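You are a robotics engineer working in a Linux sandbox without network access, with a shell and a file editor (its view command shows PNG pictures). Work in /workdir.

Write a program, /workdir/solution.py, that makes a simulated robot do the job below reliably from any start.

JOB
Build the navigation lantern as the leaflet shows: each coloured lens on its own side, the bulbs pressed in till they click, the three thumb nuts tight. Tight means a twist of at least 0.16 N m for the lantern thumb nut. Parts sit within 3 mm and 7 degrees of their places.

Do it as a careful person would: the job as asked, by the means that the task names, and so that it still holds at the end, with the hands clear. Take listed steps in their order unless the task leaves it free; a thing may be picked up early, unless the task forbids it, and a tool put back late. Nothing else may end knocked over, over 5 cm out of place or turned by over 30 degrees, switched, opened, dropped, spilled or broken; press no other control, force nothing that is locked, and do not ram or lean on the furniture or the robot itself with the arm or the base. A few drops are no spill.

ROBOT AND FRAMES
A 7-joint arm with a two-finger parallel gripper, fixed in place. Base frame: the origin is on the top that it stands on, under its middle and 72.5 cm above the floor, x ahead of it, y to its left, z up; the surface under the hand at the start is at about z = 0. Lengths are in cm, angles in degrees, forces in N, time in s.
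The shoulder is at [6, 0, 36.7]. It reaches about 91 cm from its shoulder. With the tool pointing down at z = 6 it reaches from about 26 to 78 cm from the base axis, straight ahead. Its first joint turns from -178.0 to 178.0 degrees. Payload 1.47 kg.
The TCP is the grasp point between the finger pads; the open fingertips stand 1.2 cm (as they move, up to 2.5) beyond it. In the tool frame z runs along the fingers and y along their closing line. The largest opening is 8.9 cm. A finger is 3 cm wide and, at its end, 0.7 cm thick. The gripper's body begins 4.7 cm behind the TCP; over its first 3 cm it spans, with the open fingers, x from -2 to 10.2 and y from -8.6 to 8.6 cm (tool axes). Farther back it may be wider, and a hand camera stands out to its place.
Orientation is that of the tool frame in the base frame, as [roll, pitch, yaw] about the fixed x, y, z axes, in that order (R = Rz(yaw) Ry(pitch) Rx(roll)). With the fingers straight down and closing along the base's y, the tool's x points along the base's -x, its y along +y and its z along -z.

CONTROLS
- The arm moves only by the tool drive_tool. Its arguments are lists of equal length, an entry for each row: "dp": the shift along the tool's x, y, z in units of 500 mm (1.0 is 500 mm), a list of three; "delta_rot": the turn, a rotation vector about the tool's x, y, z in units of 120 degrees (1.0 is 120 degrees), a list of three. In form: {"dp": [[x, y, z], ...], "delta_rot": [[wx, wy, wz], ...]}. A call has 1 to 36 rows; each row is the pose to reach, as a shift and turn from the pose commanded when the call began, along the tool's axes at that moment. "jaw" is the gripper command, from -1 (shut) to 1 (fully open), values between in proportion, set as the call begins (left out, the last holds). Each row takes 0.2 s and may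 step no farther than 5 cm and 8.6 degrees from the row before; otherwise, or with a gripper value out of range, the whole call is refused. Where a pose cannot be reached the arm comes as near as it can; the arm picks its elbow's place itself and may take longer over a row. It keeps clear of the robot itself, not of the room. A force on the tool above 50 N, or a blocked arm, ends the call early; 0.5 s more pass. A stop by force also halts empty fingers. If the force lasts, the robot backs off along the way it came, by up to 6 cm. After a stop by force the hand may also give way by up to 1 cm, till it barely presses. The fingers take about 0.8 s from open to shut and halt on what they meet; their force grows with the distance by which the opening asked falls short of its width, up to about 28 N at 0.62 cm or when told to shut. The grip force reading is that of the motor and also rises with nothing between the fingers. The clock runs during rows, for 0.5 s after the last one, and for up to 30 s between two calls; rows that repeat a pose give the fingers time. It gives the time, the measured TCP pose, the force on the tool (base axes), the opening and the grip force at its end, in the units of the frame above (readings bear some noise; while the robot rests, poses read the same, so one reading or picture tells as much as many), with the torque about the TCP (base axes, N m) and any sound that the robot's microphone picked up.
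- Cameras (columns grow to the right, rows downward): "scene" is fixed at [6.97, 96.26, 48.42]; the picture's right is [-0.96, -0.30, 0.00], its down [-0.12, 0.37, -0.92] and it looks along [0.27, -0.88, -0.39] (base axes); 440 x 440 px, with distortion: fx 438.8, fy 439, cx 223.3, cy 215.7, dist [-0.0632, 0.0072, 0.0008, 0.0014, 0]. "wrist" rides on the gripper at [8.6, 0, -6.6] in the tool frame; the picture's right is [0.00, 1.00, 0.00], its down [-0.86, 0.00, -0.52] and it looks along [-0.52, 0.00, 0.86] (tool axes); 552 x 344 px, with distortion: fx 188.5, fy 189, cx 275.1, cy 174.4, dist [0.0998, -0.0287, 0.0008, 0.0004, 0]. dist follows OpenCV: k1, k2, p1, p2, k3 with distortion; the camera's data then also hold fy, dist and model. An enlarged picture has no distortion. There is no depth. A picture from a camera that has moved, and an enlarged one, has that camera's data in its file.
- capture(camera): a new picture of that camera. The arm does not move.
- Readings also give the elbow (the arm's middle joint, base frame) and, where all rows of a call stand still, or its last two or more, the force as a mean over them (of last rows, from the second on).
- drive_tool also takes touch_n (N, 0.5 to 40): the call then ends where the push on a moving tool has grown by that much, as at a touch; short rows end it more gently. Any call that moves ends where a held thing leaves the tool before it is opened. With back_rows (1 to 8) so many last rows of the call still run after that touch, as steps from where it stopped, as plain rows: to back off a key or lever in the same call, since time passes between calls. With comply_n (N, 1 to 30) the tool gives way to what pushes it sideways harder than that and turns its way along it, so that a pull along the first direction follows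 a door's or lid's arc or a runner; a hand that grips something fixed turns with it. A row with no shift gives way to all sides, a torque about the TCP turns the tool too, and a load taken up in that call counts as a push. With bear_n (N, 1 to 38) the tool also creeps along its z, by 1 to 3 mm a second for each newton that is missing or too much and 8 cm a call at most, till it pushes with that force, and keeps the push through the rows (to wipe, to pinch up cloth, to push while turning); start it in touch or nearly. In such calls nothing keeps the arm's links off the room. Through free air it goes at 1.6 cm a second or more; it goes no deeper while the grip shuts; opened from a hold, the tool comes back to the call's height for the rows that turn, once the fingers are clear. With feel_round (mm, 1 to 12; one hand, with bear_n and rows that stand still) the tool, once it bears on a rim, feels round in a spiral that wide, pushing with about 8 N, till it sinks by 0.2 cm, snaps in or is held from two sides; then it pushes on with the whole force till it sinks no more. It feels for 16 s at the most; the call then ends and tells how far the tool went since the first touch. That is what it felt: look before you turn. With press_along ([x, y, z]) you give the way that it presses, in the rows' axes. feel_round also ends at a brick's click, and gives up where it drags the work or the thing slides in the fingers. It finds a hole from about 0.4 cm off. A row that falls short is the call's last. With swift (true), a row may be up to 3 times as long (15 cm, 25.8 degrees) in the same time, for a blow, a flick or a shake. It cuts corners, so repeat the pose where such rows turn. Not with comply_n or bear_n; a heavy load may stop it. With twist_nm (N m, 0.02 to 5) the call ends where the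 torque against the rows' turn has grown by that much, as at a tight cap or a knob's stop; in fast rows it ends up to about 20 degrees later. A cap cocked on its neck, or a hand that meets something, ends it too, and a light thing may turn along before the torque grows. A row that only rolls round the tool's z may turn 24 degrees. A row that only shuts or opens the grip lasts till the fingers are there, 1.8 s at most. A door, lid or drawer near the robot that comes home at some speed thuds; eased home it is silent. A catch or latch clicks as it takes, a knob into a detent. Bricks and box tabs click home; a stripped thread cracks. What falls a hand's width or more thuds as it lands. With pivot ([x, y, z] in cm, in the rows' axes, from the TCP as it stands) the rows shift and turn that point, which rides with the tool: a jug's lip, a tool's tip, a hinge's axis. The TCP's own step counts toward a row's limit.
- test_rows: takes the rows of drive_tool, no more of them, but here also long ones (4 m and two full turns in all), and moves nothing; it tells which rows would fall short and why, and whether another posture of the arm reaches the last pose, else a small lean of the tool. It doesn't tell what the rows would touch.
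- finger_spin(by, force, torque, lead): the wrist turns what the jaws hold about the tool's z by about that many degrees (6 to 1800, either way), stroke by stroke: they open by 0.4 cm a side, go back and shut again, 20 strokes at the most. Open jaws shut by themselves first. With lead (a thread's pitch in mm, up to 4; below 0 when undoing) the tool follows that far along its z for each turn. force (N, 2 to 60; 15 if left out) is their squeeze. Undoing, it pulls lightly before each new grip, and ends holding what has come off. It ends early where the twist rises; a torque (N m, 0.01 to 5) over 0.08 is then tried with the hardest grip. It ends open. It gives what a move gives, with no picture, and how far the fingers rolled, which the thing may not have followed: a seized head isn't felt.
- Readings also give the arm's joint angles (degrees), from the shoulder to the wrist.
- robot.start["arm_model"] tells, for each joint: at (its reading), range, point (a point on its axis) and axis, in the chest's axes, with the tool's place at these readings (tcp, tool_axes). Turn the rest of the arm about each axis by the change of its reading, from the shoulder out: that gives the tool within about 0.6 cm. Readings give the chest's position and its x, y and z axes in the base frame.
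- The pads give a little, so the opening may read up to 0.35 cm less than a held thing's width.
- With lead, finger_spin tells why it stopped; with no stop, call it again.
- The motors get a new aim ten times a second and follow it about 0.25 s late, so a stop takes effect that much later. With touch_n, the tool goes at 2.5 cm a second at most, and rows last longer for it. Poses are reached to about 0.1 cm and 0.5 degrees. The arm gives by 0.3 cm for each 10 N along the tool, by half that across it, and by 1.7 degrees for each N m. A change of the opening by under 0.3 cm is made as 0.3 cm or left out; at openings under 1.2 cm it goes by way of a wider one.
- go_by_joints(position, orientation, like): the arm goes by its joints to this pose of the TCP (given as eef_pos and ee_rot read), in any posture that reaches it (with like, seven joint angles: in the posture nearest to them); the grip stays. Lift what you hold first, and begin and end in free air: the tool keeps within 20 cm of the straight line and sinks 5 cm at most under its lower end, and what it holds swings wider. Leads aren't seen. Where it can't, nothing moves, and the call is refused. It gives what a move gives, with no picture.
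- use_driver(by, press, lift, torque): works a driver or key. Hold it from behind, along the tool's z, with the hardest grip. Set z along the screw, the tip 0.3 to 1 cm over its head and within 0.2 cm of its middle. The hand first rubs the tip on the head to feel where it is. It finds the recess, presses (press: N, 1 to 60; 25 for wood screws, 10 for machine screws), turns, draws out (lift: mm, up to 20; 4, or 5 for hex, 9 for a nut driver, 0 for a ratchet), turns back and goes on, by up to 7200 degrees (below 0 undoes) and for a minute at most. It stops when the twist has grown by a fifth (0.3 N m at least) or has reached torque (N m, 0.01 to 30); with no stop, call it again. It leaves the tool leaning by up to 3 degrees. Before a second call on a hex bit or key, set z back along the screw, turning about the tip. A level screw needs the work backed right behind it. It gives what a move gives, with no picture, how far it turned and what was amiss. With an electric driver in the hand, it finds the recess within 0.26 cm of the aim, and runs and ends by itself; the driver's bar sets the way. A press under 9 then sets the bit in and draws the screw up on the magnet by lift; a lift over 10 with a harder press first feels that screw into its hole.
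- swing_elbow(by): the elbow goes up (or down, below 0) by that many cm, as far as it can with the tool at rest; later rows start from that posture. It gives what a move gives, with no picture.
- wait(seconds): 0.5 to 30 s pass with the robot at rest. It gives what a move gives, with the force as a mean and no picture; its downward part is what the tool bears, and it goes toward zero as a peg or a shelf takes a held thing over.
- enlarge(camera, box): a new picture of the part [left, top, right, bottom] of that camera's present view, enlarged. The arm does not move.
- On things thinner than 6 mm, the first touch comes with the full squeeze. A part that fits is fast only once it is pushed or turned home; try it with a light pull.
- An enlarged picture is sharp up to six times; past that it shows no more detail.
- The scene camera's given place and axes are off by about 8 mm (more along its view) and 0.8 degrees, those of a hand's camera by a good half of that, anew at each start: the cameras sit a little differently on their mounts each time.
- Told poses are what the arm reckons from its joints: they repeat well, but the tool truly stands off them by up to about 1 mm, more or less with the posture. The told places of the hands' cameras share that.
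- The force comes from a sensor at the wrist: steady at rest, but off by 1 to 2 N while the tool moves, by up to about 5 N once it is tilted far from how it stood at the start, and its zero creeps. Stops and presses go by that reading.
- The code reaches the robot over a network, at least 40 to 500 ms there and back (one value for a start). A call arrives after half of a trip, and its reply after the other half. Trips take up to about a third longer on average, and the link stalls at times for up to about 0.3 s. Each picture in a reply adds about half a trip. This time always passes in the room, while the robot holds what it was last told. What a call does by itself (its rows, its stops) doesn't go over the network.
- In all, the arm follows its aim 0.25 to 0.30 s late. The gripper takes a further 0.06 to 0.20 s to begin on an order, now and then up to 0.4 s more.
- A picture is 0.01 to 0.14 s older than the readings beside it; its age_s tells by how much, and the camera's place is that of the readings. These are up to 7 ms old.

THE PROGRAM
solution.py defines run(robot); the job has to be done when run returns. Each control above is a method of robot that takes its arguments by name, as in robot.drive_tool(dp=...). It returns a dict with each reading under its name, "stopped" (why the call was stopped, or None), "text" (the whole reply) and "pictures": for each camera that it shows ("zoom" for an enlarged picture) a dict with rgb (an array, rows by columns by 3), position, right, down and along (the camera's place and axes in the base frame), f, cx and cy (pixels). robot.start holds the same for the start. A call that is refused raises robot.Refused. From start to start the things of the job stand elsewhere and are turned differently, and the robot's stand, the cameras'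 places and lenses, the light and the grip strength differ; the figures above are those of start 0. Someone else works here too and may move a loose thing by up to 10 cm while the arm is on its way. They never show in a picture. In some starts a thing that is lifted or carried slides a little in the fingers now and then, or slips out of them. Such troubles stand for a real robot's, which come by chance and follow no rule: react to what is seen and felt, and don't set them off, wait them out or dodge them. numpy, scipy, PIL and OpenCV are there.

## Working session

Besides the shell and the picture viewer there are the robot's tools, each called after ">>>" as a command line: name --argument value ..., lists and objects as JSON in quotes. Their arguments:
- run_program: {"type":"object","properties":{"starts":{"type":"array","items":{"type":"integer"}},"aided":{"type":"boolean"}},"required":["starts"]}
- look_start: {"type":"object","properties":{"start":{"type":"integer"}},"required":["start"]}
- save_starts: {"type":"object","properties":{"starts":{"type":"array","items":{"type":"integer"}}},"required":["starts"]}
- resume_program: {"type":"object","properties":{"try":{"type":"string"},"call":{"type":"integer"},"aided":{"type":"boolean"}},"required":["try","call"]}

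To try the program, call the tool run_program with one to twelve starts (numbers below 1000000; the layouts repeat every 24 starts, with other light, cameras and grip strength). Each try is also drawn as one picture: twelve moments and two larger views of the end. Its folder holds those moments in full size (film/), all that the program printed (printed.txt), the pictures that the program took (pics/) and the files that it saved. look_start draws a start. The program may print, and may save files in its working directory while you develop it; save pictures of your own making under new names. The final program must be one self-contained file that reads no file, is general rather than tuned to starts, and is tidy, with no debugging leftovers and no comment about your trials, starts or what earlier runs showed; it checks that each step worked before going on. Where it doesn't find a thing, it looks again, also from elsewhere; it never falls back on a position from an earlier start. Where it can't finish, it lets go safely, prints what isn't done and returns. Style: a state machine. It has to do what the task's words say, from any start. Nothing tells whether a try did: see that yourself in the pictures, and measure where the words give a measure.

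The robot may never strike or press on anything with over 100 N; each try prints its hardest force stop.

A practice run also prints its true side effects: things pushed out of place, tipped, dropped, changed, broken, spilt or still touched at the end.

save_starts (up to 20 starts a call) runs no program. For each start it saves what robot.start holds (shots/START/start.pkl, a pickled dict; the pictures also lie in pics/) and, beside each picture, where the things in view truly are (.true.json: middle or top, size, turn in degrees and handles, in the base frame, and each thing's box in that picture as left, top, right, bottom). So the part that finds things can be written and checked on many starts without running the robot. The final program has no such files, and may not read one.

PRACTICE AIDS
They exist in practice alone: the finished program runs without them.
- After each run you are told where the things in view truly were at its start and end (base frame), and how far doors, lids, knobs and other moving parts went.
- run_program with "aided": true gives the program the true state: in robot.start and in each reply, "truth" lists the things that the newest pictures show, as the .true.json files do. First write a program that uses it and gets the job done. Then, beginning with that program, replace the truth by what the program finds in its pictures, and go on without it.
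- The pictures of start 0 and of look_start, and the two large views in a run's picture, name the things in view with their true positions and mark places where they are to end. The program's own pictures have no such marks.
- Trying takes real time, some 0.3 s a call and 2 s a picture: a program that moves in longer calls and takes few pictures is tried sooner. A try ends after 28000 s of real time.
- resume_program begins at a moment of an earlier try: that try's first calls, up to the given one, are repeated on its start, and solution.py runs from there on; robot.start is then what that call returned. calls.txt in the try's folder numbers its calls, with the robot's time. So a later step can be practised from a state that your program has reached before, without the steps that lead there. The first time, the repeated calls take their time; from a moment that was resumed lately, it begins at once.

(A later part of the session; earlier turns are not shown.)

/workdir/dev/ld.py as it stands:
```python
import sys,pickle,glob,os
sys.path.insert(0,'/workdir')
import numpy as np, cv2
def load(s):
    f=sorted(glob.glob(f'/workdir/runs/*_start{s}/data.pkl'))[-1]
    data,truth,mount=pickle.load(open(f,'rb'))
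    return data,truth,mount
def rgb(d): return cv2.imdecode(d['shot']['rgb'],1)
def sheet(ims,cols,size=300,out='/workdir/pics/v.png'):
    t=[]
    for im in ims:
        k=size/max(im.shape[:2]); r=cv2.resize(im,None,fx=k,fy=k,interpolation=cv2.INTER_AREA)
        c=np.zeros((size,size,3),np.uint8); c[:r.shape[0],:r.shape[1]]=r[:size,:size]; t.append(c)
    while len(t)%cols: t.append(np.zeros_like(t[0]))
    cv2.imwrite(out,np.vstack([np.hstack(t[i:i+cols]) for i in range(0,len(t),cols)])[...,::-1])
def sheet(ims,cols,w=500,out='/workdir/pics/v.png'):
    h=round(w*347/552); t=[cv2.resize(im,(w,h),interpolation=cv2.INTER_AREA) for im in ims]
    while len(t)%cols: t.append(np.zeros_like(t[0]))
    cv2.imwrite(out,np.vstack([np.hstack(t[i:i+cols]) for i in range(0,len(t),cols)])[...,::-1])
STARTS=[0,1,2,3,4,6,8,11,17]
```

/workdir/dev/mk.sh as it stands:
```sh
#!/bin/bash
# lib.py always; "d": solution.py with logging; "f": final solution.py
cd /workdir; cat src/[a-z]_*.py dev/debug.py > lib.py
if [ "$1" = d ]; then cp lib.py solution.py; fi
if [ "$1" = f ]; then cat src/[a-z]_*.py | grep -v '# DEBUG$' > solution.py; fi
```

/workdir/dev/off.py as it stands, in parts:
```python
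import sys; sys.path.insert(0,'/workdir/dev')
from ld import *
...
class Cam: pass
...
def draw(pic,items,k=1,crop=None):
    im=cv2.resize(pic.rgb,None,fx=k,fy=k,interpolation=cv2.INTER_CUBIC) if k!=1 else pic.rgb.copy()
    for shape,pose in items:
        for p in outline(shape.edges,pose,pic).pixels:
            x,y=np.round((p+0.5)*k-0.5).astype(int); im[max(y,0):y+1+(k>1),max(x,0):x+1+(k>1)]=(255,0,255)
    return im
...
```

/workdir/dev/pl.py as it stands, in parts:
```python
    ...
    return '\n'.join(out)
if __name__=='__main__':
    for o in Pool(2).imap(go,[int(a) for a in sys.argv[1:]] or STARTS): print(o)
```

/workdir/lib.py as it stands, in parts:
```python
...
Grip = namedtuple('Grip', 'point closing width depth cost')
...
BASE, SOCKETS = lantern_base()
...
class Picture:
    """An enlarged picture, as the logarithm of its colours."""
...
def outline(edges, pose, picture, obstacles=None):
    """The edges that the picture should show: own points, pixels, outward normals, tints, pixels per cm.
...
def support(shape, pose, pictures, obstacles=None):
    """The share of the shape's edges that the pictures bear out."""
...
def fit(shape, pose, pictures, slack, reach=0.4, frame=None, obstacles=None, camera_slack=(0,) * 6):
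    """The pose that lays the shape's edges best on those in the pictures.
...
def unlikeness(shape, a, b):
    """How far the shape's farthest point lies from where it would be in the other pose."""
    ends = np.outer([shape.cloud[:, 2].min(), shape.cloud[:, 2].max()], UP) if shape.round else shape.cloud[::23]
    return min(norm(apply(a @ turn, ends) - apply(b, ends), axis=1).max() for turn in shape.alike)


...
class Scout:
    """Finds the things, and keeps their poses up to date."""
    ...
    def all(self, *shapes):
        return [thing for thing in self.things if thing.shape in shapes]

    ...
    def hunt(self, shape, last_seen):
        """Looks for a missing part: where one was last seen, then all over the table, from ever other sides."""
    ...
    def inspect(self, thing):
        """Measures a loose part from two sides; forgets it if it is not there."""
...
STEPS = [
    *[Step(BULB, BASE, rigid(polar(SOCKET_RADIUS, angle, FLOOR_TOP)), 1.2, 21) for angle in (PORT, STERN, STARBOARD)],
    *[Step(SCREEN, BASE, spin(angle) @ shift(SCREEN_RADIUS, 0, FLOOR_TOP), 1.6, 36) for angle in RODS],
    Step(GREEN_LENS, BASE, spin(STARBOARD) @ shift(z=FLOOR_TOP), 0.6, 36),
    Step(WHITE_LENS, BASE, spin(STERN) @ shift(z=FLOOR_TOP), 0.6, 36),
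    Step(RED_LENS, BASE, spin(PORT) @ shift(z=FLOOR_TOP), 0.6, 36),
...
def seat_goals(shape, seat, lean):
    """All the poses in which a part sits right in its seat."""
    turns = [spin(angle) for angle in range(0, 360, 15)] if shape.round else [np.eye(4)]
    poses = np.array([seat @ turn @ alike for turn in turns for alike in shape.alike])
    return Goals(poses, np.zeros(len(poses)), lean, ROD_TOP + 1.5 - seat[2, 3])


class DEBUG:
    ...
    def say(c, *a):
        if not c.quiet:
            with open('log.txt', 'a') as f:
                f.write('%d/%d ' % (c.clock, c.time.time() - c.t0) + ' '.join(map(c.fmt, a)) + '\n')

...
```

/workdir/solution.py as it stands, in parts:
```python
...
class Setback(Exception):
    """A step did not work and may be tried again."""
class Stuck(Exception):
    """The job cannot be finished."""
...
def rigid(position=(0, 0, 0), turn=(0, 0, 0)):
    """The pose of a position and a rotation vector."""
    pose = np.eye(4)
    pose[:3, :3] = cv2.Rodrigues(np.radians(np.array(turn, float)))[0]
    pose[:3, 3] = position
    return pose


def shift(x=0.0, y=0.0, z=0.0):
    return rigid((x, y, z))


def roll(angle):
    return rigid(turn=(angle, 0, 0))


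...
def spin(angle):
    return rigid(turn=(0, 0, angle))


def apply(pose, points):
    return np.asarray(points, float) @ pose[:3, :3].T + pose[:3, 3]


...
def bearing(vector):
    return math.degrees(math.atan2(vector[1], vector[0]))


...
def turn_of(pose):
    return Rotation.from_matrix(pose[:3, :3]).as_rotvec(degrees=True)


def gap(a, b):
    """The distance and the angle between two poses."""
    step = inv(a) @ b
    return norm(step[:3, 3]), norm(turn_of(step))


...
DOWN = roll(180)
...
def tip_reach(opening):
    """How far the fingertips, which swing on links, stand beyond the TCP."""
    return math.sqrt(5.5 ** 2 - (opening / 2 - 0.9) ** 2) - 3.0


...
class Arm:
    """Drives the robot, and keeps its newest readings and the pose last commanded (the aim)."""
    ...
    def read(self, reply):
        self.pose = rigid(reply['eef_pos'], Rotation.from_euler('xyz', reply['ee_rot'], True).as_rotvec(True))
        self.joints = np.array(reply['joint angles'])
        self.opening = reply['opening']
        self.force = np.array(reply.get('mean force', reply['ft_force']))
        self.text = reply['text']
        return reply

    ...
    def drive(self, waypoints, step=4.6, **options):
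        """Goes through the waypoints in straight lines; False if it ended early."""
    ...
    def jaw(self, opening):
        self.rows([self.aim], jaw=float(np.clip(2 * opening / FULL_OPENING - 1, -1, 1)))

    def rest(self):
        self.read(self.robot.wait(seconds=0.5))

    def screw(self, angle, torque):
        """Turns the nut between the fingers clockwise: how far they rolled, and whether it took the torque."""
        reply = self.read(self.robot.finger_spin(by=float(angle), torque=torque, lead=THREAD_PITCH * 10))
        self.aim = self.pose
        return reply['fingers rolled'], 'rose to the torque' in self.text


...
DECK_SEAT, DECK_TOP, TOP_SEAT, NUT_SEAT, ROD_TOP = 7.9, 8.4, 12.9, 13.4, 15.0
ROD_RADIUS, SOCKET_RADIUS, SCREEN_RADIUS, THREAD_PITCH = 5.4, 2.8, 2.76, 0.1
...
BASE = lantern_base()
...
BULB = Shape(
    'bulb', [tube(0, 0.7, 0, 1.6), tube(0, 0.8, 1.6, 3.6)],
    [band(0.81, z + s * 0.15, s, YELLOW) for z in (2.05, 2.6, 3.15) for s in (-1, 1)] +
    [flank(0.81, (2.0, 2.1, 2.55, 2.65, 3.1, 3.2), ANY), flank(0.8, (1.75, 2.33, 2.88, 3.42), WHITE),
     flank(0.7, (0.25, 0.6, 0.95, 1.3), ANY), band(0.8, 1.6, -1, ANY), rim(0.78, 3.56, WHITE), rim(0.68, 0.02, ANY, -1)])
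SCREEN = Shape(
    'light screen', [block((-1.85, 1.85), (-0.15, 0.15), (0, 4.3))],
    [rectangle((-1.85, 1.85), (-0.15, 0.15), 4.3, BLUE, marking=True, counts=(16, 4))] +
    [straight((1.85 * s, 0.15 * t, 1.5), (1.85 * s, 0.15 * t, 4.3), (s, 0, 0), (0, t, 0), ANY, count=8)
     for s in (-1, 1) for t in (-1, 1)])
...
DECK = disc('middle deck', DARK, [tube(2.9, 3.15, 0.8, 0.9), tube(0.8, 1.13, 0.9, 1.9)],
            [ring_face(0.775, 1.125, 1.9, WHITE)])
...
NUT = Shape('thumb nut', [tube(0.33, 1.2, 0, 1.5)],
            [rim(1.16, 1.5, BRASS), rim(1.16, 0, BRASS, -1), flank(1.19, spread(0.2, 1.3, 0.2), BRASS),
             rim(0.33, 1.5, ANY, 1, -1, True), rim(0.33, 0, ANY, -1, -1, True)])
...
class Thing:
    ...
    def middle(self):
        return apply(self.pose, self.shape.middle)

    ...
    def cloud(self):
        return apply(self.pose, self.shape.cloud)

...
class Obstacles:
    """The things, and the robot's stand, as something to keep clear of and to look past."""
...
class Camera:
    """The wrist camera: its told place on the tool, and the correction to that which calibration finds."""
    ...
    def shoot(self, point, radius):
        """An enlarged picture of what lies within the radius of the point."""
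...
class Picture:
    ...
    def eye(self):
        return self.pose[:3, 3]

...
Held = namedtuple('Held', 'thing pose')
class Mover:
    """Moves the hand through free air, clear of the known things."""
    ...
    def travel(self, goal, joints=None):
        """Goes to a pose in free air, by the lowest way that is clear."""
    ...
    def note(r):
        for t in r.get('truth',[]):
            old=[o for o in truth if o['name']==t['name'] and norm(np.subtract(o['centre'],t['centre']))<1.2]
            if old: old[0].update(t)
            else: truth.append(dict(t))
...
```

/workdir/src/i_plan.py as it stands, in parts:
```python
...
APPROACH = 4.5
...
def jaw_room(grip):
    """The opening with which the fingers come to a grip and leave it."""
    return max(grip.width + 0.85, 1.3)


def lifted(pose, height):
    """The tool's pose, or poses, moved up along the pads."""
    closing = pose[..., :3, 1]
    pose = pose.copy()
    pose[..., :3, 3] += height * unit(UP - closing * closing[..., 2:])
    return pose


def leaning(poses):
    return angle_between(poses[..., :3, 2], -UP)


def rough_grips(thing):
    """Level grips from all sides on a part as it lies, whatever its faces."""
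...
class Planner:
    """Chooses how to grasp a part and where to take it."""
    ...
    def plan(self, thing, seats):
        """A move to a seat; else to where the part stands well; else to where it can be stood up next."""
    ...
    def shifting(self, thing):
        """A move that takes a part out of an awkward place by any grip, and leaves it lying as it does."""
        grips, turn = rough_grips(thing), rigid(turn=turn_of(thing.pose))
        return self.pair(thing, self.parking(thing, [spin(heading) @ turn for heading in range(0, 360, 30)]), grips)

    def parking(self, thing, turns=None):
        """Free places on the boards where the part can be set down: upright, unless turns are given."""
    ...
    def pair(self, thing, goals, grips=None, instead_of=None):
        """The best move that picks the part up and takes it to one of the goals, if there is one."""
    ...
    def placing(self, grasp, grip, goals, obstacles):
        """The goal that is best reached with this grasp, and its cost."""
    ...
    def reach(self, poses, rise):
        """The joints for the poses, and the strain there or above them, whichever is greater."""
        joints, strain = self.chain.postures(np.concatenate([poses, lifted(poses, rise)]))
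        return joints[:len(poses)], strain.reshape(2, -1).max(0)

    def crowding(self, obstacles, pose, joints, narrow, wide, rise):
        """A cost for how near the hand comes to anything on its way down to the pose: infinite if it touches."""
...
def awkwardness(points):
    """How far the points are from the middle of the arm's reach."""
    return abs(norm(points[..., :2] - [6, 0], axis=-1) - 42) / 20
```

```bash
cd /workdir; cat > src/k_hand.py <<'E'


# ----------------------------------------------------------------------------------------------------------- hand

IN_HAND = (0.1, 0.1, 0.15, 1, 3, 1)
SLIDES = [rigid((x, 0, z), (0, lean, 0)) for x in (0, -0.4, 0.4) for z in (0, -0.4, 0.4, 0.8)
          for lean in (0, -12, 12, -25, 25)]


class Hand:
    """Takes parts up and puts them down."""

    def __init__(self, mover):
        self.mover, self.arm, self.camera = mover, mover.arm, mover.camera

    def picture_of(self, shape, pose):
        return self.camera.shoot(apply(pose, shape.middle), 1.15 * shape.radius + 1.2)

    def reach_for(self, thing, grasp, grip):
        """Brings the open fingers down round a part, after a last look at it."""
        self.arm.jaw(jaw_room(grip))
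        self.mover.travel(lifted(thing.pose @ grasp, APPROACH))
        picture, obstacles = self.picture_of(thing.shape, thing.pose), self.mover.obstacles(thing)
        pose = fit(thing.shape, thing.pose, [picture], (0.2, 0.2, 0.03, 0.3, 0.3, 0.5), 0.25, obstacles=obstacles)
        score, moved = support(thing.shape, pose, [picture], obstacles), unlikeness(thing.shape, pose, thing.pose)
        DEBUG.note('last look', thing.shape, pose, [picture], score, (pose - thing.pose)[:3, 3])  # DEBUG
        if score < 0.35 or moved > 0.4:
            raise Setback(f'the {thing.shape.name} is not where it was')
        thing.pose = pose
        self.arm.drive([lifted(pose @ grasp, APPROACH - 0.5), pose @ grasp], touch_n=5)
        if gap(self.arm.aim, pose @ grasp)[0] > 0.25:
            raise Setback(f'the fingers met something on their way to the {thing.shape.name}')

    def pick(self, thing, move):
        self.reach_for(thing, move.grasp, move.grip)
        self.arm.jaw(0)
        self.mover.held = Held(thing, inv(self.arm.aim) @ thing.pose, move.grip)
        DEBUG.say('closed', self.arm.opening, move.grip.width, 'lean', leaning(self.arm.aim))  # DEBUG
        self.feel()
        if not self.arm.drive([lifted(self.arm.aim, APPROACH)], step=1.5):
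            raise Setback(f'the {thing.shape.name} did not come up')

    def holds(self):
        return bool(self.mover.held) and self.arm.opening > max(0.12, 0.3 * self.mover.held.grip.width)

    def feel(self):
        if not self.holds():
            raise Setback(f'the {self.mover.held.thing.shape.name} is not in the fingers')

    def measure(self):
        """Fits the held part's pose in the fingers to a picture; tells how far that is from where it was."""
        thing, held, grip = self.mover.held
        self.feel()
        shape, obstacles = thing.shape, self.mover.obstacles()
        picture = self.picture_of(shape, self.arm.pose @ held)
        pads = self.arm.pose @ shift(z=tip_reach(grip.width) - grip.depth)
        own = inv(pads) @ self.arm.pose @ held
        poses = [fit(shape, pads @ slide @ own, [picture], IN_HAND, 0.2, pads) for slide in SLIDES]
        scores = [support(shape, pose, [picture], obstacles) - 0.1 * min(1, unlikeness(shape, pose, pads @ own))
                  for pose in poses]
        best = int(np.argmax(scores)) if max(scores) > scores[0] + 0.05 else 0
        DEBUG.note('in hand', shape, poses[best], [picture], scores[0], max(scores), best, (inv(pads) @ poses[best] @ inv(own))[:3, 3], turn_of(inv(pads) @ poses[best] @ inv(own)))  # DEBUG
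        if scores[best] < 0.3:
            raise Setback(f'the {shape.name} cannot be made out in the fingers')
        thing.pose = poses[best]
        self.mover.held = Held(thing, inv(self.arm.pose) @ thing.pose, grip)
        return unlikeness(shape, thing.pose, pads @ own)

    def lower(self, goal, height, force):
        """Takes the held part to so high over the goal, or till it touches; tells how high over the goal it is."""
        held = self.mover.held
        self.arm.drive([shift(z=height) @ goal @ inv(held.pose)], step=0.5, touch_n=force)
        self.feel()
        held.thing.pose = self.arm.pose @ held.pose
        DEBUG.say('lower to', height, 'with', force, 'at', held.thing.pose[2, 3] - goal[2, 3], self.arm.force)  # DEBUG
        return held.thing.pose[2, 3] - goal[2, 3]

    def release(self, rise):
        """Opens the fingers and takes them up and away."""
        self.arm.jaw(max(jaw_room(self.mover.held.grip), self.arm.opening + 0.85))
        self.mover.held = None
        self.withdraw(rise)

    def withdraw(self, rise):
        self.arm.drive([lifted(self.arm.aim, rise)], step=2)
E
cat > src/l_build.py <<'E'


# -------------------------------------------------------------------------------------------------- state machine

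class State(Enum):
    """Each state is handled by the builder's method of the same name, which gives the next state."""
    SURVEY = 'survey'
    CHOOSE = 'choose'
    PICK = 'pick'
    CARRY = 'carry'
    SEAT = 'seat'
    PARK = 'park'
    CHECK = 'check'
    PRESS = 'press'
    RUN_DOWN = 'run_down'
    TIGHTEN = 'tighten'
    RECOVER = 'recover'
    DONE = 'done'


NUDGES = [np.eye(4)] + [rigid((x * k, y * k, 0), (0, 0, turn * k)) for k in (1, 2) for x, y, turn in (
    (0.1, 0, 0), (-0.1, 0, 0), (0, 0.1, 0), (0, -0.1, 0), (0, 0, 1), (0, 0, -1))]
TIGHTENING_TORQUE = 0.24
MOST_SETBACKS = 14


class Builder:
    def __init__(self, robot):
        self.arm = Arm(robot)
        self.mover = Mover(self.arm, Camera(robot, self.arm), [])
        self.scout, self.hand = Scout(self.mover), Hand(self.mover)
        self.planner = Planner(self.mover, self.scout)
        self.seated, self.last_seen, self.tight = [], [], []
        self.thing = self.move = self.goal = None
        self.surveyed = False
        self.counts = Counter()

    def run(self):
        state = State.SURVEY
        try:
            while state is not State.DONE:
                DEBUG.say('==', state.name, len(self.seated))  # DEBUG
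                try:
                    state = getattr(self, state.value)()
                except (Setback, self.arm.robot.Refused) as setback:
                    print(f'Setback in {state.name}: {setback}')
                    DEBUG.say('SETBACK', setback, self.arm.text[:200])  # DEBUG
                    if self.count('setbacks') > MOST_SETBACKS:
                        raise Stuck(setback) from None
                    state = State.RECOVER
            print('The lantern is built and its three nuts are tight.')
        except Stuck as reason:
            left = [step.shape.name for step in STEPS[len(self.seated):]] + ['tightening the nuts']
            print(f'Giving up: {reason}. Not done: {", ".join(left)}.')
        self.leave()

    def count(self, event):
        """Counts an event within the present step."""
        self.counts[event] += 1
        return self.counts[event]

    @property
    def step(self):
        return STEPS[len(self.seated)]

    @property
    def carrier(self):
        return self.scout.all(self.step.carrier)[0]

    def seats(self):
        return seat_goals(self.step.shape, self.carrier.pose @ self.step.seat, self.step.lean)

    def loose(self, shape):
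        return [thing for thing in self.scout.all(shape) if thing not in self.seated]

    def survey(self):
        self.scout.survey()
        self.surveyed = True
        return State.CHOOSE

    def choose(self):
        """Finds a part for the next step, and a way to pick it up."""
        if len(self.seated) == len(STEPS):
            return State.RUN_DOWN
        shape = self.step.shape
        if not self.loose(shape):
            self.scout.hunt(shape, self.last_seen[-1:])
        parts = sorted(self.loose(shape), key=lambda thing: (thing is not self.thing, thing.tilt > 20,
                                                             awkwardness(thing.middle)))
        for self.thing in parts:
            if not self.scout.inspect(self.thing):
                self.last_seen.append(self.thing.middle)
                raise Setback(f'the {shape.name} has gone from its place')
            self.move = self.planner.plan(self.thing, self.seats())
            if self.move:
                return State.PICK
        for self.thing in parts:
            self.move = self.planner.shifting(self.thing)
            if self.move:
                return State.PICK
        raise Setback(f'no way to grasp the {shape.name}')

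    def pick(self):
        if self.count('picks') > 12:
            raise Stuck(f'the {self.thing.shape.name} was picked up many times in vain')
        self.counts['tries'] = 0
        self.hand.pick(self.thing, self.move)
        return State.CARRY

    def carry(self):
        """Takes the held part over its seat if the grasp allows, else over a place to set it down."""
        choices = []
        if any(self.move.grip is grip for grip in self.thing.shape.grips) and self.counts['doubts'] < 2:
            self.count('doubts')
            self.hand.measure()
            self.counts['doubts'] = 0
            if self.counts['tries'] < len(NUDGES):
                choices.append((self.seats(), State.SEAT))
            choices.append((self.planner.parking(self.thing), State.PARK))
        held = self.mover.held
        for pose in (self.move.goal, self.arm.pose @ held.pose):
            choices.append((self.planner.parking(self.thing, headings(pose)), State.PARK))
        for goals, state in choices:
            self.goal = self.planner.placing(inv(held.pose), held.grip, goals, self.mover.obstacles())[1]
            if self.goal is not None:
                self.mover.travel(shift(z=goals.rise) @ self.goal @ inv(held.pose))
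                return state
        raise Setback(f'no place for the {self.thing.shape.name}')

    def sight(self):
        """The shift of the seat as it is seen from here."""
        carrier = self.carrier
        shape = SOCKETS if len(self.seated) < 9 else carrier.shape
        picture = self.mover.camera.shoot(apply(carrier.pose, shape.edges[:, :3].mean(0)), 5 if shape is SOCKETS else 11)
        obstacles = Obstacles([thing for thing in self.mover.things if thing is not carrier])
        pose = fit(shape, carrier.pose, [picture], (0.15, 0.15, 0.01, 0, 0, 0.3), 0.2, obstacles=obstacles)
        score = support(shape, pose, [picture], obstacles)
        DEBUG.note('sight', shape, pose, [picture], score, (pose - carrier.pose)[:3, 3], turn_of(pose @ inv(carrier.pose)))  # DEBUG
        return np.eye(4) if shape is BASE or score < 0.3 else pose @ inv(carrier.pose)

    def seat(self):
        """Lines the held part up with its seat by sight, and feels it in."""
        step, hand = self.step, self.hand
        for height in (step.entry + 0.7, step.entry + 0.4):
            if hand.measure() > 0.35:
                return State.CARRY
            goal = self.sight() @ self.goal
            frame = rigid(goal[:3, 3]) @ spin(bearing(self.arm.aim[:3, 1]) + 90)
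            goal = frame @ NUDGES[self.counts['tries']] @ inv(frame) @ goal
            if hand.lower(goal, height, 4) > height + 0.25:
                raise Setback(f'the {step.shape.name} met something over its seat')
        if step.shape is BULB:
            height = hand.lower(goal, -0.3, 22)
            if 'snap' not in self.arm.text and height < step.entry - 0.35:
                height = hand.lower(goal, -0.5, 36)
        else:
            height = hand.lower(goal, max(step.entry - 0.8, -0.15), 3)
            if height < step.entry - 0.2:
                height = hand.lower(goal, -0.15, 3 if step.shape is NUT else 7)
        if height > step.entry - (0.35 if step.shape is BULB else 0.2):
            hand.withdraw(0.8)
            return State.SEAT if self.count('tries') < len(NUDGES) else State.CARRY
        hand.release(APPROACH)
        self.thing.pose = self.goal
        return State.CHECK

    def park(self):
        """Sets the held part down on a board, to grasp it anew."""
        if self.counts['doubts'] < 2 and any(self.move.grip is grip for grip in self.thing.shape.grips):
            if self.hand.measure() > 0.35:
                return State.CARRY
        self.hand.lower(self.goal, -0.3 if self.goal[2, 3] < 1 else 0.0, 3)
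        self.hand.release(APPROACH)
        self.counts['doubts'] = 0
        return State.CHOOSE

    def check(self):
        """Looks whether the part sits in its seat."""
        thing, shape = self.thing, self.thing.shape
        picture, obstacles = self.hand.picture_of(shape, self.goal), self.mover.obstacles(thing)
        pose = fit(shape, self.goal, [picture], (0.1, 0.1, 0.2, 2, 2, 2), 0.25, obstacles=obstacles)
        score = support(shape, pose, [picture], obstacles)
        DEBUG.note('check', shape, pose, [picture], score, (pose - self.goal)[:3, 3], unlikeness(shape, pose, self.goal))  # DEBUG
        if score < 0.5 or unlikeness(shape, pose, self.goal) > 0.2 or shape is DECK:
            if not self.scout.inspect(thing):
                self.last_seen.append(thing.middle)
                raise Setback(f'the {shape.name} is not in its seat')
            pose = thing.pose
        off = apply(pose, shape.middle) - apply(self.goal, shape.middle)
        if shape is BULB and norm(off[:2]) < 0.35 and 0.25 < off[2] < 1.3:
            return State.PRESS
        if unlikeness(shape, pose, self.goal) > (0.8 if shape is NUT else 0.3):
            raise Setback(f'the {shape.name} does not sit right')
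        thing.pose = pose if shape in (DECK, NUT) else self.goal
        self.seated.append(thing)
        self.counts.clear()
        return State.CHOOSE

    def press(self):
        """Presses a bulb that stands in its socket home with the fingertips."""
        if self.count('presses') > 3:
            raise Stuck('a bulb does not click home')
        grip = Grip(None, None, 0.0, 0.0, 0.0)
        grasp = shift(z=BULB.cloud[:, 2].max() + tip_reach(0)) @ DOWN
        goal = self.planner.placing(grasp, grip, self.seats(), self.mover.obstacles(self.thing))[1]
        if goal is None:
            raise Setback('no way to press the bulb')
        self.arm.jaw(0)
        self.mover.travel(shift(z=3) @ goal @ grasp)
        self.arm.drive([shift(z=-0.8) @ goal @ grasp], step=0.4, touch_n=38)
        self.hand.withdraw(APPROACH)
        return State.CHECK

    def turn_nut(self, nut, angle):
        """Screws a nut on by about that angle or till it is tight: how far it turned, and whether it is tight."""
        grip = NUT.grips[0]
        nut.pose = rigid(nut.pose[:3, 3])
        self.hand.reach_for(nut, self.planner.screwing(nut, grip), grip)
        turned, tight = 0.0, False
        while turned < angle - 20 and not tight:
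            rolled, tight = self.arm.screw(min(angle - turned, 1000), TIGHTENING_TORQUE)
            DEBUG.say('screwed', rolled, tight, self.arm.pose[:3, 3])  # DEBUG
            if rolled < 5 and not tight:
                raise Setback('the fingers did not turn the nut')
            turned += rolled
        nut.pose = shift(z=-THREAD_PITCH * turned / 360) @ nut.pose
        self.hand.withdraw(APPROACH)
        return turned, tight

    def run_down(self):
        """Runs the nuts down till just over the top, which one nut alone would tip."""
        for nut in self.scout.all(NUT):
            if not self.scout.inspect(nut):
                raise Stuck('a nut has left its rod')
            play = nut.middle[2] - NUT.middle[2] - NUT_SEAT
            if play > 0.2:
                self.turn_nut(nut, (play - 0.08) / THREAD_PITCH * 360)
                return State.RUN_DOWN
        return State.TIGHTEN

    def tighten(self):
        """Tightens the nuts in turn, till none of the three turns any more."""
        nuts = self.scout.all(NUT)
        turns = self.count('turns')
        if turns > 24:
            raise Stuck('the nuts do not come tight')
        turned, tight = self.turn_nut(nuts[turns % 3], 360)
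        self.tight = self.tight + [turned] if tight and turned < 30 else [turned] * tight
        return State.DONE if len(self.tight) == 3 else State.TIGHTEN

    def recover(self):
        """Takes the hand up, and goes on with what it holds or starts the step anew."""
        self.arm.rest()
        if self.mover.held and not self.hand.holds():
            self.thing.pose = self.arm.pose @ self.mover.held.pose
            self.last_seen.append(self.thing.middle)
            self.mover.things.remove(self.thing)
            self.mover.held = None
        if self.arm.aim[2, 3] < 22:
            self.hand.withdraw(APPROACH)
        return State.CARRY if self.mover.held else State.CHOOSE if self.surveyed else State.SURVEY

    def leave(self):
        """Sets down whatever is still held, and takes the hand clear."""
        self.hand.withdraw(6)


def run(robot):
    Builder(robot).run()
E
python - <<'E'
def sub(f,a,b):
    s=open(f).read(); assert s.count(a)==1,(f,a,s.count(a)); open(f,'w').write(s.replace(a,b))
sub('src/i_plan.py','''        grips, turn = rough_grips(thing), rigid(turn=turn_of(thing.pose))
        return self.pair(thing, self.parking(thing, [spin(heading) @ turn for heading in range(0, 360, 30)]), grips)
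''','''        if thing.shape is SCREEN and thing.tilt < 45:
            return None
        return self.pair(thing, self.parking(thing, headings(thing.pose)), rough_grips(thing))

    def screwing(self, nut, grip):
        """The upright grasp on a nut that leaves the wrist most room to turn either way."""
        grasps = np.array([shift(z=grip.point[2] - grip.depth + tip_reach(grip.width)) @ spin(heading) @ DOWN
                           for heading in range(0, 360, 15)])
        obstacles = self.mover.obstacles(nut, *self.scout.all(BASE))
        joints, strain = self.reach(nut.pose @ grasps, APPROACH)
        costs = strain + [self.crowding(obstacles, pose, at, grip.width, jaw_room(grip), 0)
                          for pose, at in zip(nut.pose @ grasps, joints)]
        costs = np.max([np.roll(costs, k) for k in range(-4, 5)], 0)
        if np.isinf(costs.min()):
            raise Setback('no way to turn a nut')
        return grasps[np.argmin(costs + abs(joints[:, 6] - self.mover.arm.joints[6]) / 500)]
''')
sub('src/i_plan.py','''def leaning(poses):''','''def headings(pose):
    """The pose's turn, facing every way."""
    return [spin(heading) @ rigid(turn=turn_of(pose)) for heading in range(0, 360, 30)]


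def leaning(poses):''')
E
dev/mk.sh d; python -c "import solution"; python -m pyflakes solution.py 2>&1 | head
```

```text
python3.13: No module named pyflakes
```

>>> run_program --starts '[0,4,6]' --aided true

```text
start 0: the program ran to its end; ended at 850 s after 480 calls; force stops 1, the hardest at 68 N; side effects: none; picture: runs/021_start0/film.png
truly, at the start (base frame, cm): lantern base middle [32.4, 7.0, 7.5], turned 88.0 degrees; red port lens middle [20.5, 23.0, 3.2], turned -90.0 degrees; light screen middle [20.5, -10.5, 3.1], turned -90.0 degrees; white stern lens middle [26.6, 25.5, 3.2], turned 85.0 degrees; light screen middle [20.5, -18.5, 3.1], turned -90.0 degrees; green starboard lens middle [20.5, 36.5, 3.2], turned -90.0 degrees; light screen middle [20.5, -26.5, 3.1], turned -90.0 degrees; middle deck middle [39.3, -15.4, 2.6], turned -90.0 degrees; round anchor lens middle [40.0, 21.6, 3.2], turned 105.0 degrees; lantern top middle [37.6, 43.0, 2.6], turned 38.0 degrees; lantern bulb middle [31.8, -4.1, 0.8], turned 63.0 degrees; lantern bulb middle [28.8, -17.2, 1.7], turned -39.0 degrees; lantern bulb middle [26.5, -21.5, 2.7], turned -90.0 degrees; lantern bulb middle [31.5, -35.5, 0.8], turned 12.0 degrees; lantern thumb nut middle [38.0, -24.9, 1.7], turned 97.0 degrees; lantern thumb nut middle [33.3, -31.0, 1.7], turned -25.0 degrees
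truly, at the end (base frame, cm): lantern base middle [32.4, 7.0, 7.5], turned 88.0 degrees; red port lens middle [20.5, 23.0, 3.2], turned -90.0 degrees; light screen middle [19.4, -21.9, 1.1], turned -178.0 degrees; white stern lens middle [26.9, 25.2, 3.2], turned 79.0 degrees; light screen middle [27.7, 35.9, 1.2], turned -163.0 degrees; green starboard lens middle [20.5, 36.5, 3.2], turned -90.0 degrees; light screen middle [26.5, 30.9, 1.1], turned -156.0 degrees; middle deck middle [39.3, -15.4, 2.6], turned -89.0 degrees; round anchor lens middle [40.0, 21.6, 3.2], turned 105.0 degrees; lantern top middle [37.6, 43.1, 2.6], turned 38.0 degrees; lantern bulb middle [33.9, 4.6, 5.2], turned -101.0 degrees; lantern bulb middle [34.0, 9.2, 5.2], turned -51.0 degrees; lantern bulb middle [29.6, 7.0, 5.3], turned 60.0 degrees; lantern thumb nut middle [38.1, -24.9, 1.7], turned 97.0 degrees; lantern thumb nut middle [33.4, -31.0, 1.7], turned -25.0 degrees; lantern thumb nut middle [42.8, -29.1, 1.7], turned 151.0 degrees
Setback in CHOOSE: no clear way for the arm
Setback in CHOOSE: the light screen has gone from its place
Setback in CHOOSE: the light screen has gone from its place
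Setback in CHOOSE: the light screen has gone from its place
Setback in PICK: the light screen did not come up
Setback in PICK: the light screen is not in the fingers
Setback in CARRY: no clear way for the arm
Giving up: the light screen was picked up many times in vain. Not done: light screen, light screen, light screen, green starboard lens, white stern lens, red port lens, middle deck, bulb, round anchor lens, lantern top, thumb nut, thumb nut, thumb nut, tightening the nuts.

start 4: the program ran to its end; ended at 640 s after 396 calls; force stops 0; side effects: none; picture: runs/021_start4/film.png
truly, at the start (base frame, cm): lantern base middle [35.5, 5.6, 7.5], turned 89.0 degrees; red port lens middle [19.8, 23.3, 3.2], turned -92.0 degrees; light screen middle [20.5, -10.5, 3.1], turned -90.0 degrees; white stern lens middle [25.9, 23.6, 3.2], turned -92.0 degrees; light screen middle [20.5, -18.5, 3.1], turned -90.0 degrees; green starboard lens middle [20.3, 36.8, 3.2], turned -92.0 degrees; light screen middle [20.5, -26.5, 3.1], turned -90.0 degrees; middle deck middle [38.3, -13.2, 2.6], turned -90.0 degrees; round anchor lens middle [41.0, 23.5, 3.2], turned 73.0 degrees; lantern top middle [35.7, 39.9, 2.9], turned -78.0 degrees; lantern bulb middle [26.5, -9.5, 2.7], turned -90.0 degrees; lantern bulb middle [24.3, -6.1, 1.7], turned 0.0 degrees; lantern bulb middle [35.2, -28.4, 1.7], turned 143.0 degrees; lantern bulb middle [26.5, -27.5, 2.7], turned -90.0 degrees; lantern thumb nut middle [35.3, -24.0, 1.7], turned 7.0 degrees; lantern thumb nut middle [35.9, -33.5, 1.2], turned 177.0 degrees
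truly, at the end (base frame, cm): lantern base middle [35.5, 5.6, 7.5], turned 89.0 degrees; red port lens middle [19.8, 23.3, 3.2], turned -92.0 degrees; light screen middle [20.6, -10.6, 3.1], turned -90.0 degrees; white stern lens middle [25.9, 23.6, 3.2], turned -92.0 degrees; light screen middle [20.6, -18.6, 3.1], turned -90.0 degrees; green starboard lens middle [20.3, 36.8, 3.2], turned -92.0 degrees; light screen middle [17.8, -23.5, 1.1], turned -55.0 degrees; middle deck middle [38.3, -13.2, 2.6], turned -90.0 degrees; round anchor lens middle [41.0, 23.5, 3.2], turned 73.0 degrees; lantern top middle [35.7, 39.9, 2.9], turned -78.0 degrees; lantern bulb middle [32.8, 5.6, 5.3], turned -13.0 degrees; lantern bulb middle [24.4, -6.2, 1.7], turned -87.0 degrees; lantern bulb middle [37.1, 3.3, 5.3], turned -37.0 degrees; lantern bulb middle [37.1, 7.9, 5.2], turned -44.0 degrees; lantern thumb nut middle [35.4, -24.0, 1.7], turned 7.0 degrees; lantern thumb nut middle [35.9, -33.5, 1.2], turned 177.0 degrees
Setback in SEAT: the light screen cannot be made out in the fingers
Setback in CARRY: no clear way for the arm
Setback in CHOOSE: the light screen has gone from its place
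Giving up: the light screen was picked up many times in vain. Not done: light screen, light screen, light screen, green starboard lens, white stern lens, red port lens, middle deck, bulb, round anchor lens, lantern top, thumb nut, thumb nut, thumb nut, tightening the nuts.

start 6: the program ran to its end; ended at 971 s after 388 calls; force stops 0; side effects: none; picture: runs/021_start6/film.png
truly, at the start (base frame, cm): lantern base middle [36.3, -31.3, 7.5], turned 177.0 degrees; red port lens middle [52.6, -20.1, 3.2], turned -176.0 degrees; light screen middle [19.5, -20.5, 3.1], turned 180.0 degrees; white stern lens middle [52.2, -32.2, 3.2], turned 162.0 degrees; light screen middle [11.5, -20.5, 3.1], turned 180.0 degrees; green starboard lens middle [66.1, -19.0, 3.2], turned -176.0 degrees; light screen middle [3.5, -20.5, 3.1], turned 180.0 degrees; middle deck middle [16.8, -38.3, 2.6], turned 180.0 degrees; round anchor lens middle [55.9, -43.7, 3.2], turned -102.0 degrees; lantern top middle [73.6, -30.3, 2.5], turned 96.0 degrees; lantern bulb middle [22.6, -23.5, 1.7], turned -168.0 degrees; lantern bulb middle [-1.9, -42.8, 1.7], turned -57.0 degrees; lantern bulb middle [8.5, -26.5, 2.7], turned 180.0 degrees; lantern bulb middle [-6.1, -25.8, 0.8], turned 0.0 degrees; lantern thumb nut middle [5.5, -36.3, 1.7], turned -58.0 degrees; lantern thumb nut middle [6.3, -46.3, 1.1], turned -10.0 degrees
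truly, at the end (base frame, cm): lantern base middle [36.3, -31.3, 7.5], turned 177.0 degrees; red port lens middle [52.6, -20.1, 3.2], turned -176.0 degrees; light screen middle [19.5, -20.5, 3.1], turned 180.0 degrees; white stern lens middle [52.2, -32.2, 3.2], turned 162.0 degrees; light screen middle [11.5, -20.5, 3.1], turned 180.0 degrees; green starboard lens middle [66.1, -19.0, 3.2], turned -176.0 degrees; light screen middle [3.5, -20.5, 3.1], turned 180.0 degrees; middle deck middle [16.8, -38.3, 2.6], turned 180.0 degrees; round anchor lens middle [55.9, -43.7, 3.2], turned -102.0 degrees; lantern top middle [73.6, -30.3, 2.5], turned 96.0 degrees; lantern bulb middle [38.7, -29.9, 5.3], turned 128.0 degrees; lantern bulb middle [36.1, -34.2, 5.3], turned -177.0 degrees; lantern bulb middle [34.0, -29.7, 5.3], turned 143.0 degrees; lantern bulb middle [-6.1, -25.8, 0.8], turned 0.0 degrees; lantern thumb nut middle [5.5, -36.3, 1.7], turned -58.0 degrees; lantern thumb nut middle [6.3, -46.3, 1.1], turned -10.0 degrees
Setback in CHOOSE: no way to grasp the light screen
Setback in CHOOSE: no way to grasp the light screen
Setback in CHOOSE: no way to grasp the light screen
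Setback in CHOOSE: no way to grasp the light screen
Setback in CHOOSE: no way to grasp the light screen
Setback in CHOOSE: no way to grasp the light screen
Setback in CHOOSE: no way to grasp the light screen
Setback in CHOOSE: no way to grasp the light screen
Setback in CHOOSE: no way to grasp the light screen
Setback in CHOOSE: no way to grasp the light screen
Setback in CHOOSE: no way to grasp the light screen
Setback in CHOOSE: no way to grasp the light screen
Setback in CHOOSE: no way to grasp the light screen
Setback in CHOOSE: no way to grasp the light screen
Setback in CHOOSE: no way to grasp the light screen
Giving up: no way to grasp the light screen. Not done: light screen, light screen, light screen, green starboard lens, white stern lens, red port lens, middle deck, bulb, round anchor lens, lantern top, thumb nut, thumb nut, thumb nut, tightening the nuts.
```

```bash
cd /workdir; cat > dev/ov.py <<'E'
"""ov.py RUN notes... : overlays; add r for raw"""
import sys; sys.path.insert(0,'/workdir/dev')
from off import *
import json
BY={v.name:v for v in list(globals().values()) if isinstance(v,Shape)}
def trace(run):
    d=glob.glob(f'/workdir/runs/{run}*')[0] if not os.path.isdir(f'/workdir/runs/{run}') else f'/workdir/runs/{run}'
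    return d,pickle.load(open(d+'/trace.pkl','rb')),sorted(glob.glob(d+'/pics/*_zoom.png'),key=lambda f:int(os.path.basename(f).split('_')[0]))
def note(tr,k):
    d,t,files=tr; label,name,pose,pics,corr=t[k][:5]; cam=Cam(); cam.correction=corr; out=[]
    for n,told,f,c,tool,op in pics:
        rgb=cv2.imread(files[n])[...,::-1].copy()
        p=Picture(dict(rgb=rgb,f=f,cx=c[0],cy=c[1],position=told[:3,3],right=told[:3,0],down=told[:3,1],along=told[:3,2]),cam,tool,op); p.rgb=rgb; out.append(p)
    return label,BY[name],pose,out
if __name__=='__main__':
    tr=trace(sys.argv[1]); ims=[]
    for a in sys.argv[2:]:
        label,shape,pose,pics=note(tr,int(a.rstrip('r')))
        for p in pics[:2]:
            im=draw(p,[(shape,pose)] if pose is not None and 'r' not in a else [],1)
            if pose is not None and 'r' not in a:
                for x,y in outline(shape.edges,pose,p).pixels: cv2.circle(im,(int(round(x*8)),int(round(y*8))),9,(255,0,255),-1,cv2.LINE_AA,3)
            h,w=im.shape[:2]; im=im[:, max(0,(w-h)//2-20):(w+h)//2+20]
            im=cv2.resize(im,(round(im.shape[1]*330/h),330),interpolation=cv2.INTER_AREA); c=np.zeros((330,370,3),np.uint8); c[:,:min(370,im.shape[1])]=im[:,:370]
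            cv2.putText(c,f'{a} {label}',(3,14),0,0.5,(255,255,0),1,cv2.LINE_AA); ims.append(c)
    cols=min(4,len(ims))
    while len(ims)%cols: ims.append(0*ims[0])
    cv2.imwrite('/workdir/pics/v.png',np.vstack([np.hstack(ims[i:i+cols]) for i in range(0,len(ims),cols)])[...,::-1])
E
head -95 runs/021_start4/log.txt | cut -c1-190
```

```text
0/0 == SURVEY 0
1/0    > [45 -10.9 40] F [-0.3 0 -0.6] op 8.87 joints allow a turn about the tool's z of: [70.0, -330.0]
9/11 #0 scenery leaflet (49.14 9.13 -0.00|h-1.3 t0.0) 0.57
9/14 #1 scenery lantern base (35.34 6.03 -0.03|h-0.0 t0.0) 0.59
9/18 #2 scenery parts board (31.60 -18.44 -0.06|h0.7 t0.0) 0.57
9/19 #3 scenery lens board (30.75 30.10 -0.02|h178.3 t0.0) 0.73
20/25    > [33.5 6.44 27.9] F [-0.1 -0.3 0] op 8.87 joints allow a turn about the tool's z of: [150.0, -260.0]
23/28    > [38.9 7.01 14.1] F [-0.9 -0.4 0.4] op 8.87 joints allow a turn about the tool's z of: [180.0, -170.0]
26/30    > [28.7 -3.44 19] F [-1.1 -0.3 0.3] op 8.87 joints allow a turn about the tool's z of: [170.0, -240.0]
30/34    > [38.8 19.2 35.7] F [-0.5 -0.1 0] op 8.87 joints allow a turn about the tool's z of: [230.0, -140.0]
33/36    > [23.6 5.36 18.9] F [-0.2 0.5 -0.1] op 8.87 joints allow a turn about the tool's z of: [240.0, -190.0]
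36/39    > [31.5 -0.42 14.1] F [-0.5 -0.9 0.2] op 8.87 joints allow a turn about the tool's z of: [290.0, -140.0]
36/39 travel True [29 -29 -56 178 -10 18 -74] [-6 -19 0 175 49 24 -112]
41/43    > [36.8 12.2 21.1] F [-0.3 0.5 0] op 8.87 joints allow a turn about the tool's z of: [240.0, -130.0]
41/43 travel True [-16 -8 46 143 -11 57 -39] [30 -5 0 142 -17 58 -34]
43/45 #4 calibrated sockets (35.53 5.68 0.02|h-0.6 t0.0) 0.94 0.78 0.91 0.93 0.85 0.96 0.90 (0.46 -0.21 -0.54|h0.1 t0.1)
43/48 #5 scenery brush (59.51 -31.24 -0.20|h83.1 t0.0) 0.82
49/51    > [29.6 24.3 30] F [-0.8 -1 0.3] op 8.87 joints allow a turn about the tool's z of: [240.0, -190.0]
49/54 #6 examine lantern top (35.73 40.01 1.78|h-167.4 t1.9) 0.74
49/58 #7 examine red port lens (15.20 23.54 0.87|h-2.3 t0.5) 0.84
49/62 #8 examine green starboard lens (15.63 37.05 0.78|h-1.7 t1.0) 0.82
49/64 #9 examine round anchor lens (-8.50 36.01 2.86|h-74.9 t88.1) 0.31
49/66 #10 examine round anchor lens (26.24 23.09 3.83|h5.0 t95.7) 0.43
49/67 #11 examine round anchor lens (41.00 23.64 0.98|h1.5 t0.0) 0.96
49/70 #12 examine white stern lens (-7.66 32.16 -0.31|h165.6 t8.6) 0.37
49/73 #13 examine white stern lens (21.40 22.96 0.93|h-0.6 t10.9) 0.79
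66/77    > [31.1 -18.3 30.8] F [-0.1 0.3 -0.5] op 8.87 joints allow a turn about the tool's z of: [200.0, -250.0]
66/80 #14 examine middle deck (38.32 -13.02 1.57|h-179.9 t0.3) 0.93
66/82 #15 examine bulb (26.60 -27.36 0.87|h0.1 t2.3) 0.77
66/83 #16 examine bulb (27.00 -21.63 4.45|h-177.6 t171.5) 0.49
66/84 #17 examine bulb (27.06 -15.98 4.42|h179.5 t172.1) 0.47
66/85 #18 examine bulb (26.19 -9.15 1.08|h-3.0 t7.9) 0.70
66/87 #19 examine bulb (26.08 -5.80 1.57|h65.0 t90.8) 0.82
66/88 #20 examine bulb (33.77 -27.09 1.74|h-6.7 t88.8) 0.85
66/89 #21 examine thumb nut (43.80 -23.23 0.84|h-0.1 t1.4) 0.83
66/90 #22 examine thumb nut (35.27 -23.75 0.46|h-27.9 t4.8) 0.88
66/91 #23 examine thumb nut (35.93 -32.66 1.14|h45.2 t90.6) 0.87
66/92 #24 examine light screen (20.48 -26.38 0.44|h89.9 t2.2) 0.83
66/93 #25 examine light screen (20.05 -18.18 0.67|h89.8 t5.0) 0.82
66/94 #26 examine light screen (20.63 -10.50 0.85|h91.4 t2.9) 0.78
66/94 == CHOOSE 0
78/96    > [26.4 -27.5 19.5] F [-0.2 -0.1 0] op 8.87 joints allow a turn about the tool's z of: [170.0, -230.0]
81/98    > [29.4 -26.8 19.2] F [-0.4 -0.4 0.3] op 8.87 joints allow a turn about the tool's z of: [220.0, -130.0]
81/99 #27 inspect bulb (26.36 -27.36 0.90|h178.9 t2.4) 0.83
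81/101 == PICK 0
85/103    > [29.4 -26.8 19.2] F [-0.5 -0.3 0] op 2.45 joints allow a turn about the tool's z of: [220.0, -130.0]
88/105    > [26.4 -27.5 9.87] F [-0.7 0.1 -0.2] op 2.45 joints allow a turn about the tool's z of: [230.0, -170.0]
88/106 #28 last look bulb (26.47 -27.43 0.90|h178.9 t0.0) 0.88 [0.03 -0.05 0]
91/107    > [26.6 -27.4 5.42] F [-0.5 -0.3 -0.4] op 2.45 joints allow a turn about the tool's z of: [230.0, -220.0]
92/109    > [26.6 -27.4 5.41] F [-0.4 -0.2 -0.4] op 1.60 joints allow a turn about the tool's z of: [230.0, -220.0]
92/109 closed 1.60 1.60 lean 0.03
93/111    > [26.5 -27.5 9.93] F [-0.4 -0.7 -0.4] op 1.60 joints allow a turn about the tool's z of: [230.0, -170.0]
93/111 == CARRY 0
93/112 #29 in hand bulb (26.48 -27.41 5.37|h179.0 t0.5) 0.77 0.77 0 [0.01 -0.03 0.05] [0.41 -0.34 0.03]
98/116    > [37.2 7.94 21.1] F [-0.1 -0.4 0] op 1.60 joints allow a turn about the tool's z of: [180.0, -240.0]
98/116 == SEAT 0
98/118 #30 in hand bulb (37.28 8.02 16.51|h-135.7 t0.6) 0.84 0.84 0 [0 0 0.01] [-0.04 0.63 0.03]
98/119 #31 sight sockets (35.52 5.67 0.02|h-0.6 t0.0) 0.86 [-0.01 -0.02 0] [0 0 0.03]
103/124    > [37.1 7.96 11.3] F [-0.6 -0.3 0.1] op 1.60 joints allow a turn about the tool's z of: [160.0, -190.0]
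105/125    > [37.2 7.96 9.95] F [-0.5 0 -0.2] op 1.60 joints allow a turn about the tool's z of: [160.0, -200.0]
105/125 lower to 1.90 with 4 at 1.97 [-0.5 0 -0.2]
105/126 #32 in hand bulb (37.10 7.99 5.37|h-135.7 t0.2) 0.86 0.86 0 [-0.01 0 0.01] [-0.05 -0.33 0.03]
105/127 #33 sight sockets (35.50 5.66 0.02|h-0.6 t0.0) 0.68 [-0.03 -0.02 0] [0 0 0.05]
107/128    > [37.1 7.85 9.55] F [-0.3 -0.1 -0.2] op 1.60 joints allow a turn about the tool's z of: [160.0, -240.0]
107/128 lower to 1.60 with 4 at 1.56 [-0.3 -0.1 -0.2]
108/130    > [37.1 7.93 8.06] F [-3 -0.7 8.9] op 1.60 joints allow a turn about the tool's z of: [210.0, -240.0]
108/130 lower to -0.30 with 22 at 0.07 [-3 -0.7 8.9]
109/131    > [37.1 7.92 7.96] F [-5.7 -1.5 16.6] op 1.60 joints allow a turn about the tool's z of: [210.0, -240.0] heard: snap
109/131 lower to -0.50 with 36 at -0.03 [-5.7 -1.5 16.6]
111/133    > [37.1 7.91 7.95] F [-0.5 0 0.1] op 2.48 joints allow a turn about the tool's z of: [210.0, -240.0]
112/134    > [37 7.9 12] F [-0.4 -0.3 -0.2] op 2.48 joints allow a turn about the tool's z of: [150.0, -190.0]
112/134 == CHECK 0
112/134 #34 check bulb (37.12 7.98 3.52|h-135.6 t0.5) 0.93 [0.01 -0.01 0.1] 0.10
112/134 == CHOOSE 1
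115/136    > [26.3 -9.43 19.6] F [-0.3 -0.1 -0.3] op 2.48 joints allow a turn about the tool's z of: [50.0, -230.0]
118/139    > [25.7 -12.1 19.6] F [-0.6 -0.3 0] op 2.48 joints allow a turn about the tool's z of: [160.0, -290.0]
118/140 #35 inspect bulb (26.50 -9.30 0.98|h116.6 t2.1) 0.85
118/145 == PICK 1
125/149    > [25.7 -12 19.5] F [-0.4 -0.5 -0.1] op 2.48 joints allow a turn about the tool's z of: [160.0, -290.0]
129/151    > [26.5 -9.41 9.92] F [-0.2 -0.2 0.1] op 2.48 joints allow a turn about the tool's z of: [190.0, -210.0]
129/152 #36 last look bulb (26.51 -9.44 0.98|h116.6 t0.0) 0.88 [0.01 -0.08 0]
132/153    > [26.6 -9.53 5.5] F [-0.6 -0.4 -0.2] op 2.48 joints allow a turn about the tool's z of: [240.0, -220.0]
133/155    > [26.6 -9.5 5.51] F [-0.6 -0.1 -0.2] op 1.60 joints allow a turn about the tool's z of: [240.0, -220.0]
133/155 closed 1.60 1.60 lean 0.03
135/157    > [26.6 -9.46 9.99] F [-0.1 -0.3 -0.1] op 1.60 joints allow a turn about the tool's z of: [200.0, -210.0]
135/157 == CARRY 1
135/158 #37 in hand bulb (26.52 -9.39 5.44|h116.4 t0.5) 0.80 0.80 0 [-0.07 -0.02 0.03] [0.11 -0.52 0.03]
139/162    > [32.7 5.73 21.1] F [-0.1 -0.2 -0.4] op 1.60 joints allow a turn about the tool's z of: [220.0, -180.0]
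139/162 == SEAT 1
139/163 #38 in hand bulb (32.66 5.74 16.45|h-165.6 t0.3) 0.79 0.79 0 [-0.05 0 0.06] [0.26 0.2 0.03]
139/164 #39 sight sockets (35.53 5.67 0.02|h-0.7 t0.0) 0.95 [0 -0.02 0] [0 0 -0.01]
145/169    > [32.8 5.77 11.4] F [-0.2 -0.2 0.1] op 1.60 joints allow a turn about the tool's z of: [230.0, -170.0]
146/170    > [32.8 5.77 9.9] F [-0.8 -0.2 -0.1] op 1.60 joints allow a turn about the tool's z of: [220.0, -130.0]
146/170 lower to 1.90 with 4 at 1.89 [-0.8 -0.2 -0.1]
146/171 #40 in hand bulb (32.72 5.72 5.29|h-165.7 t0.3) 0.81 0.81 0 [-0.03 0 0.04] [-0.23 0.16 0.01]
```

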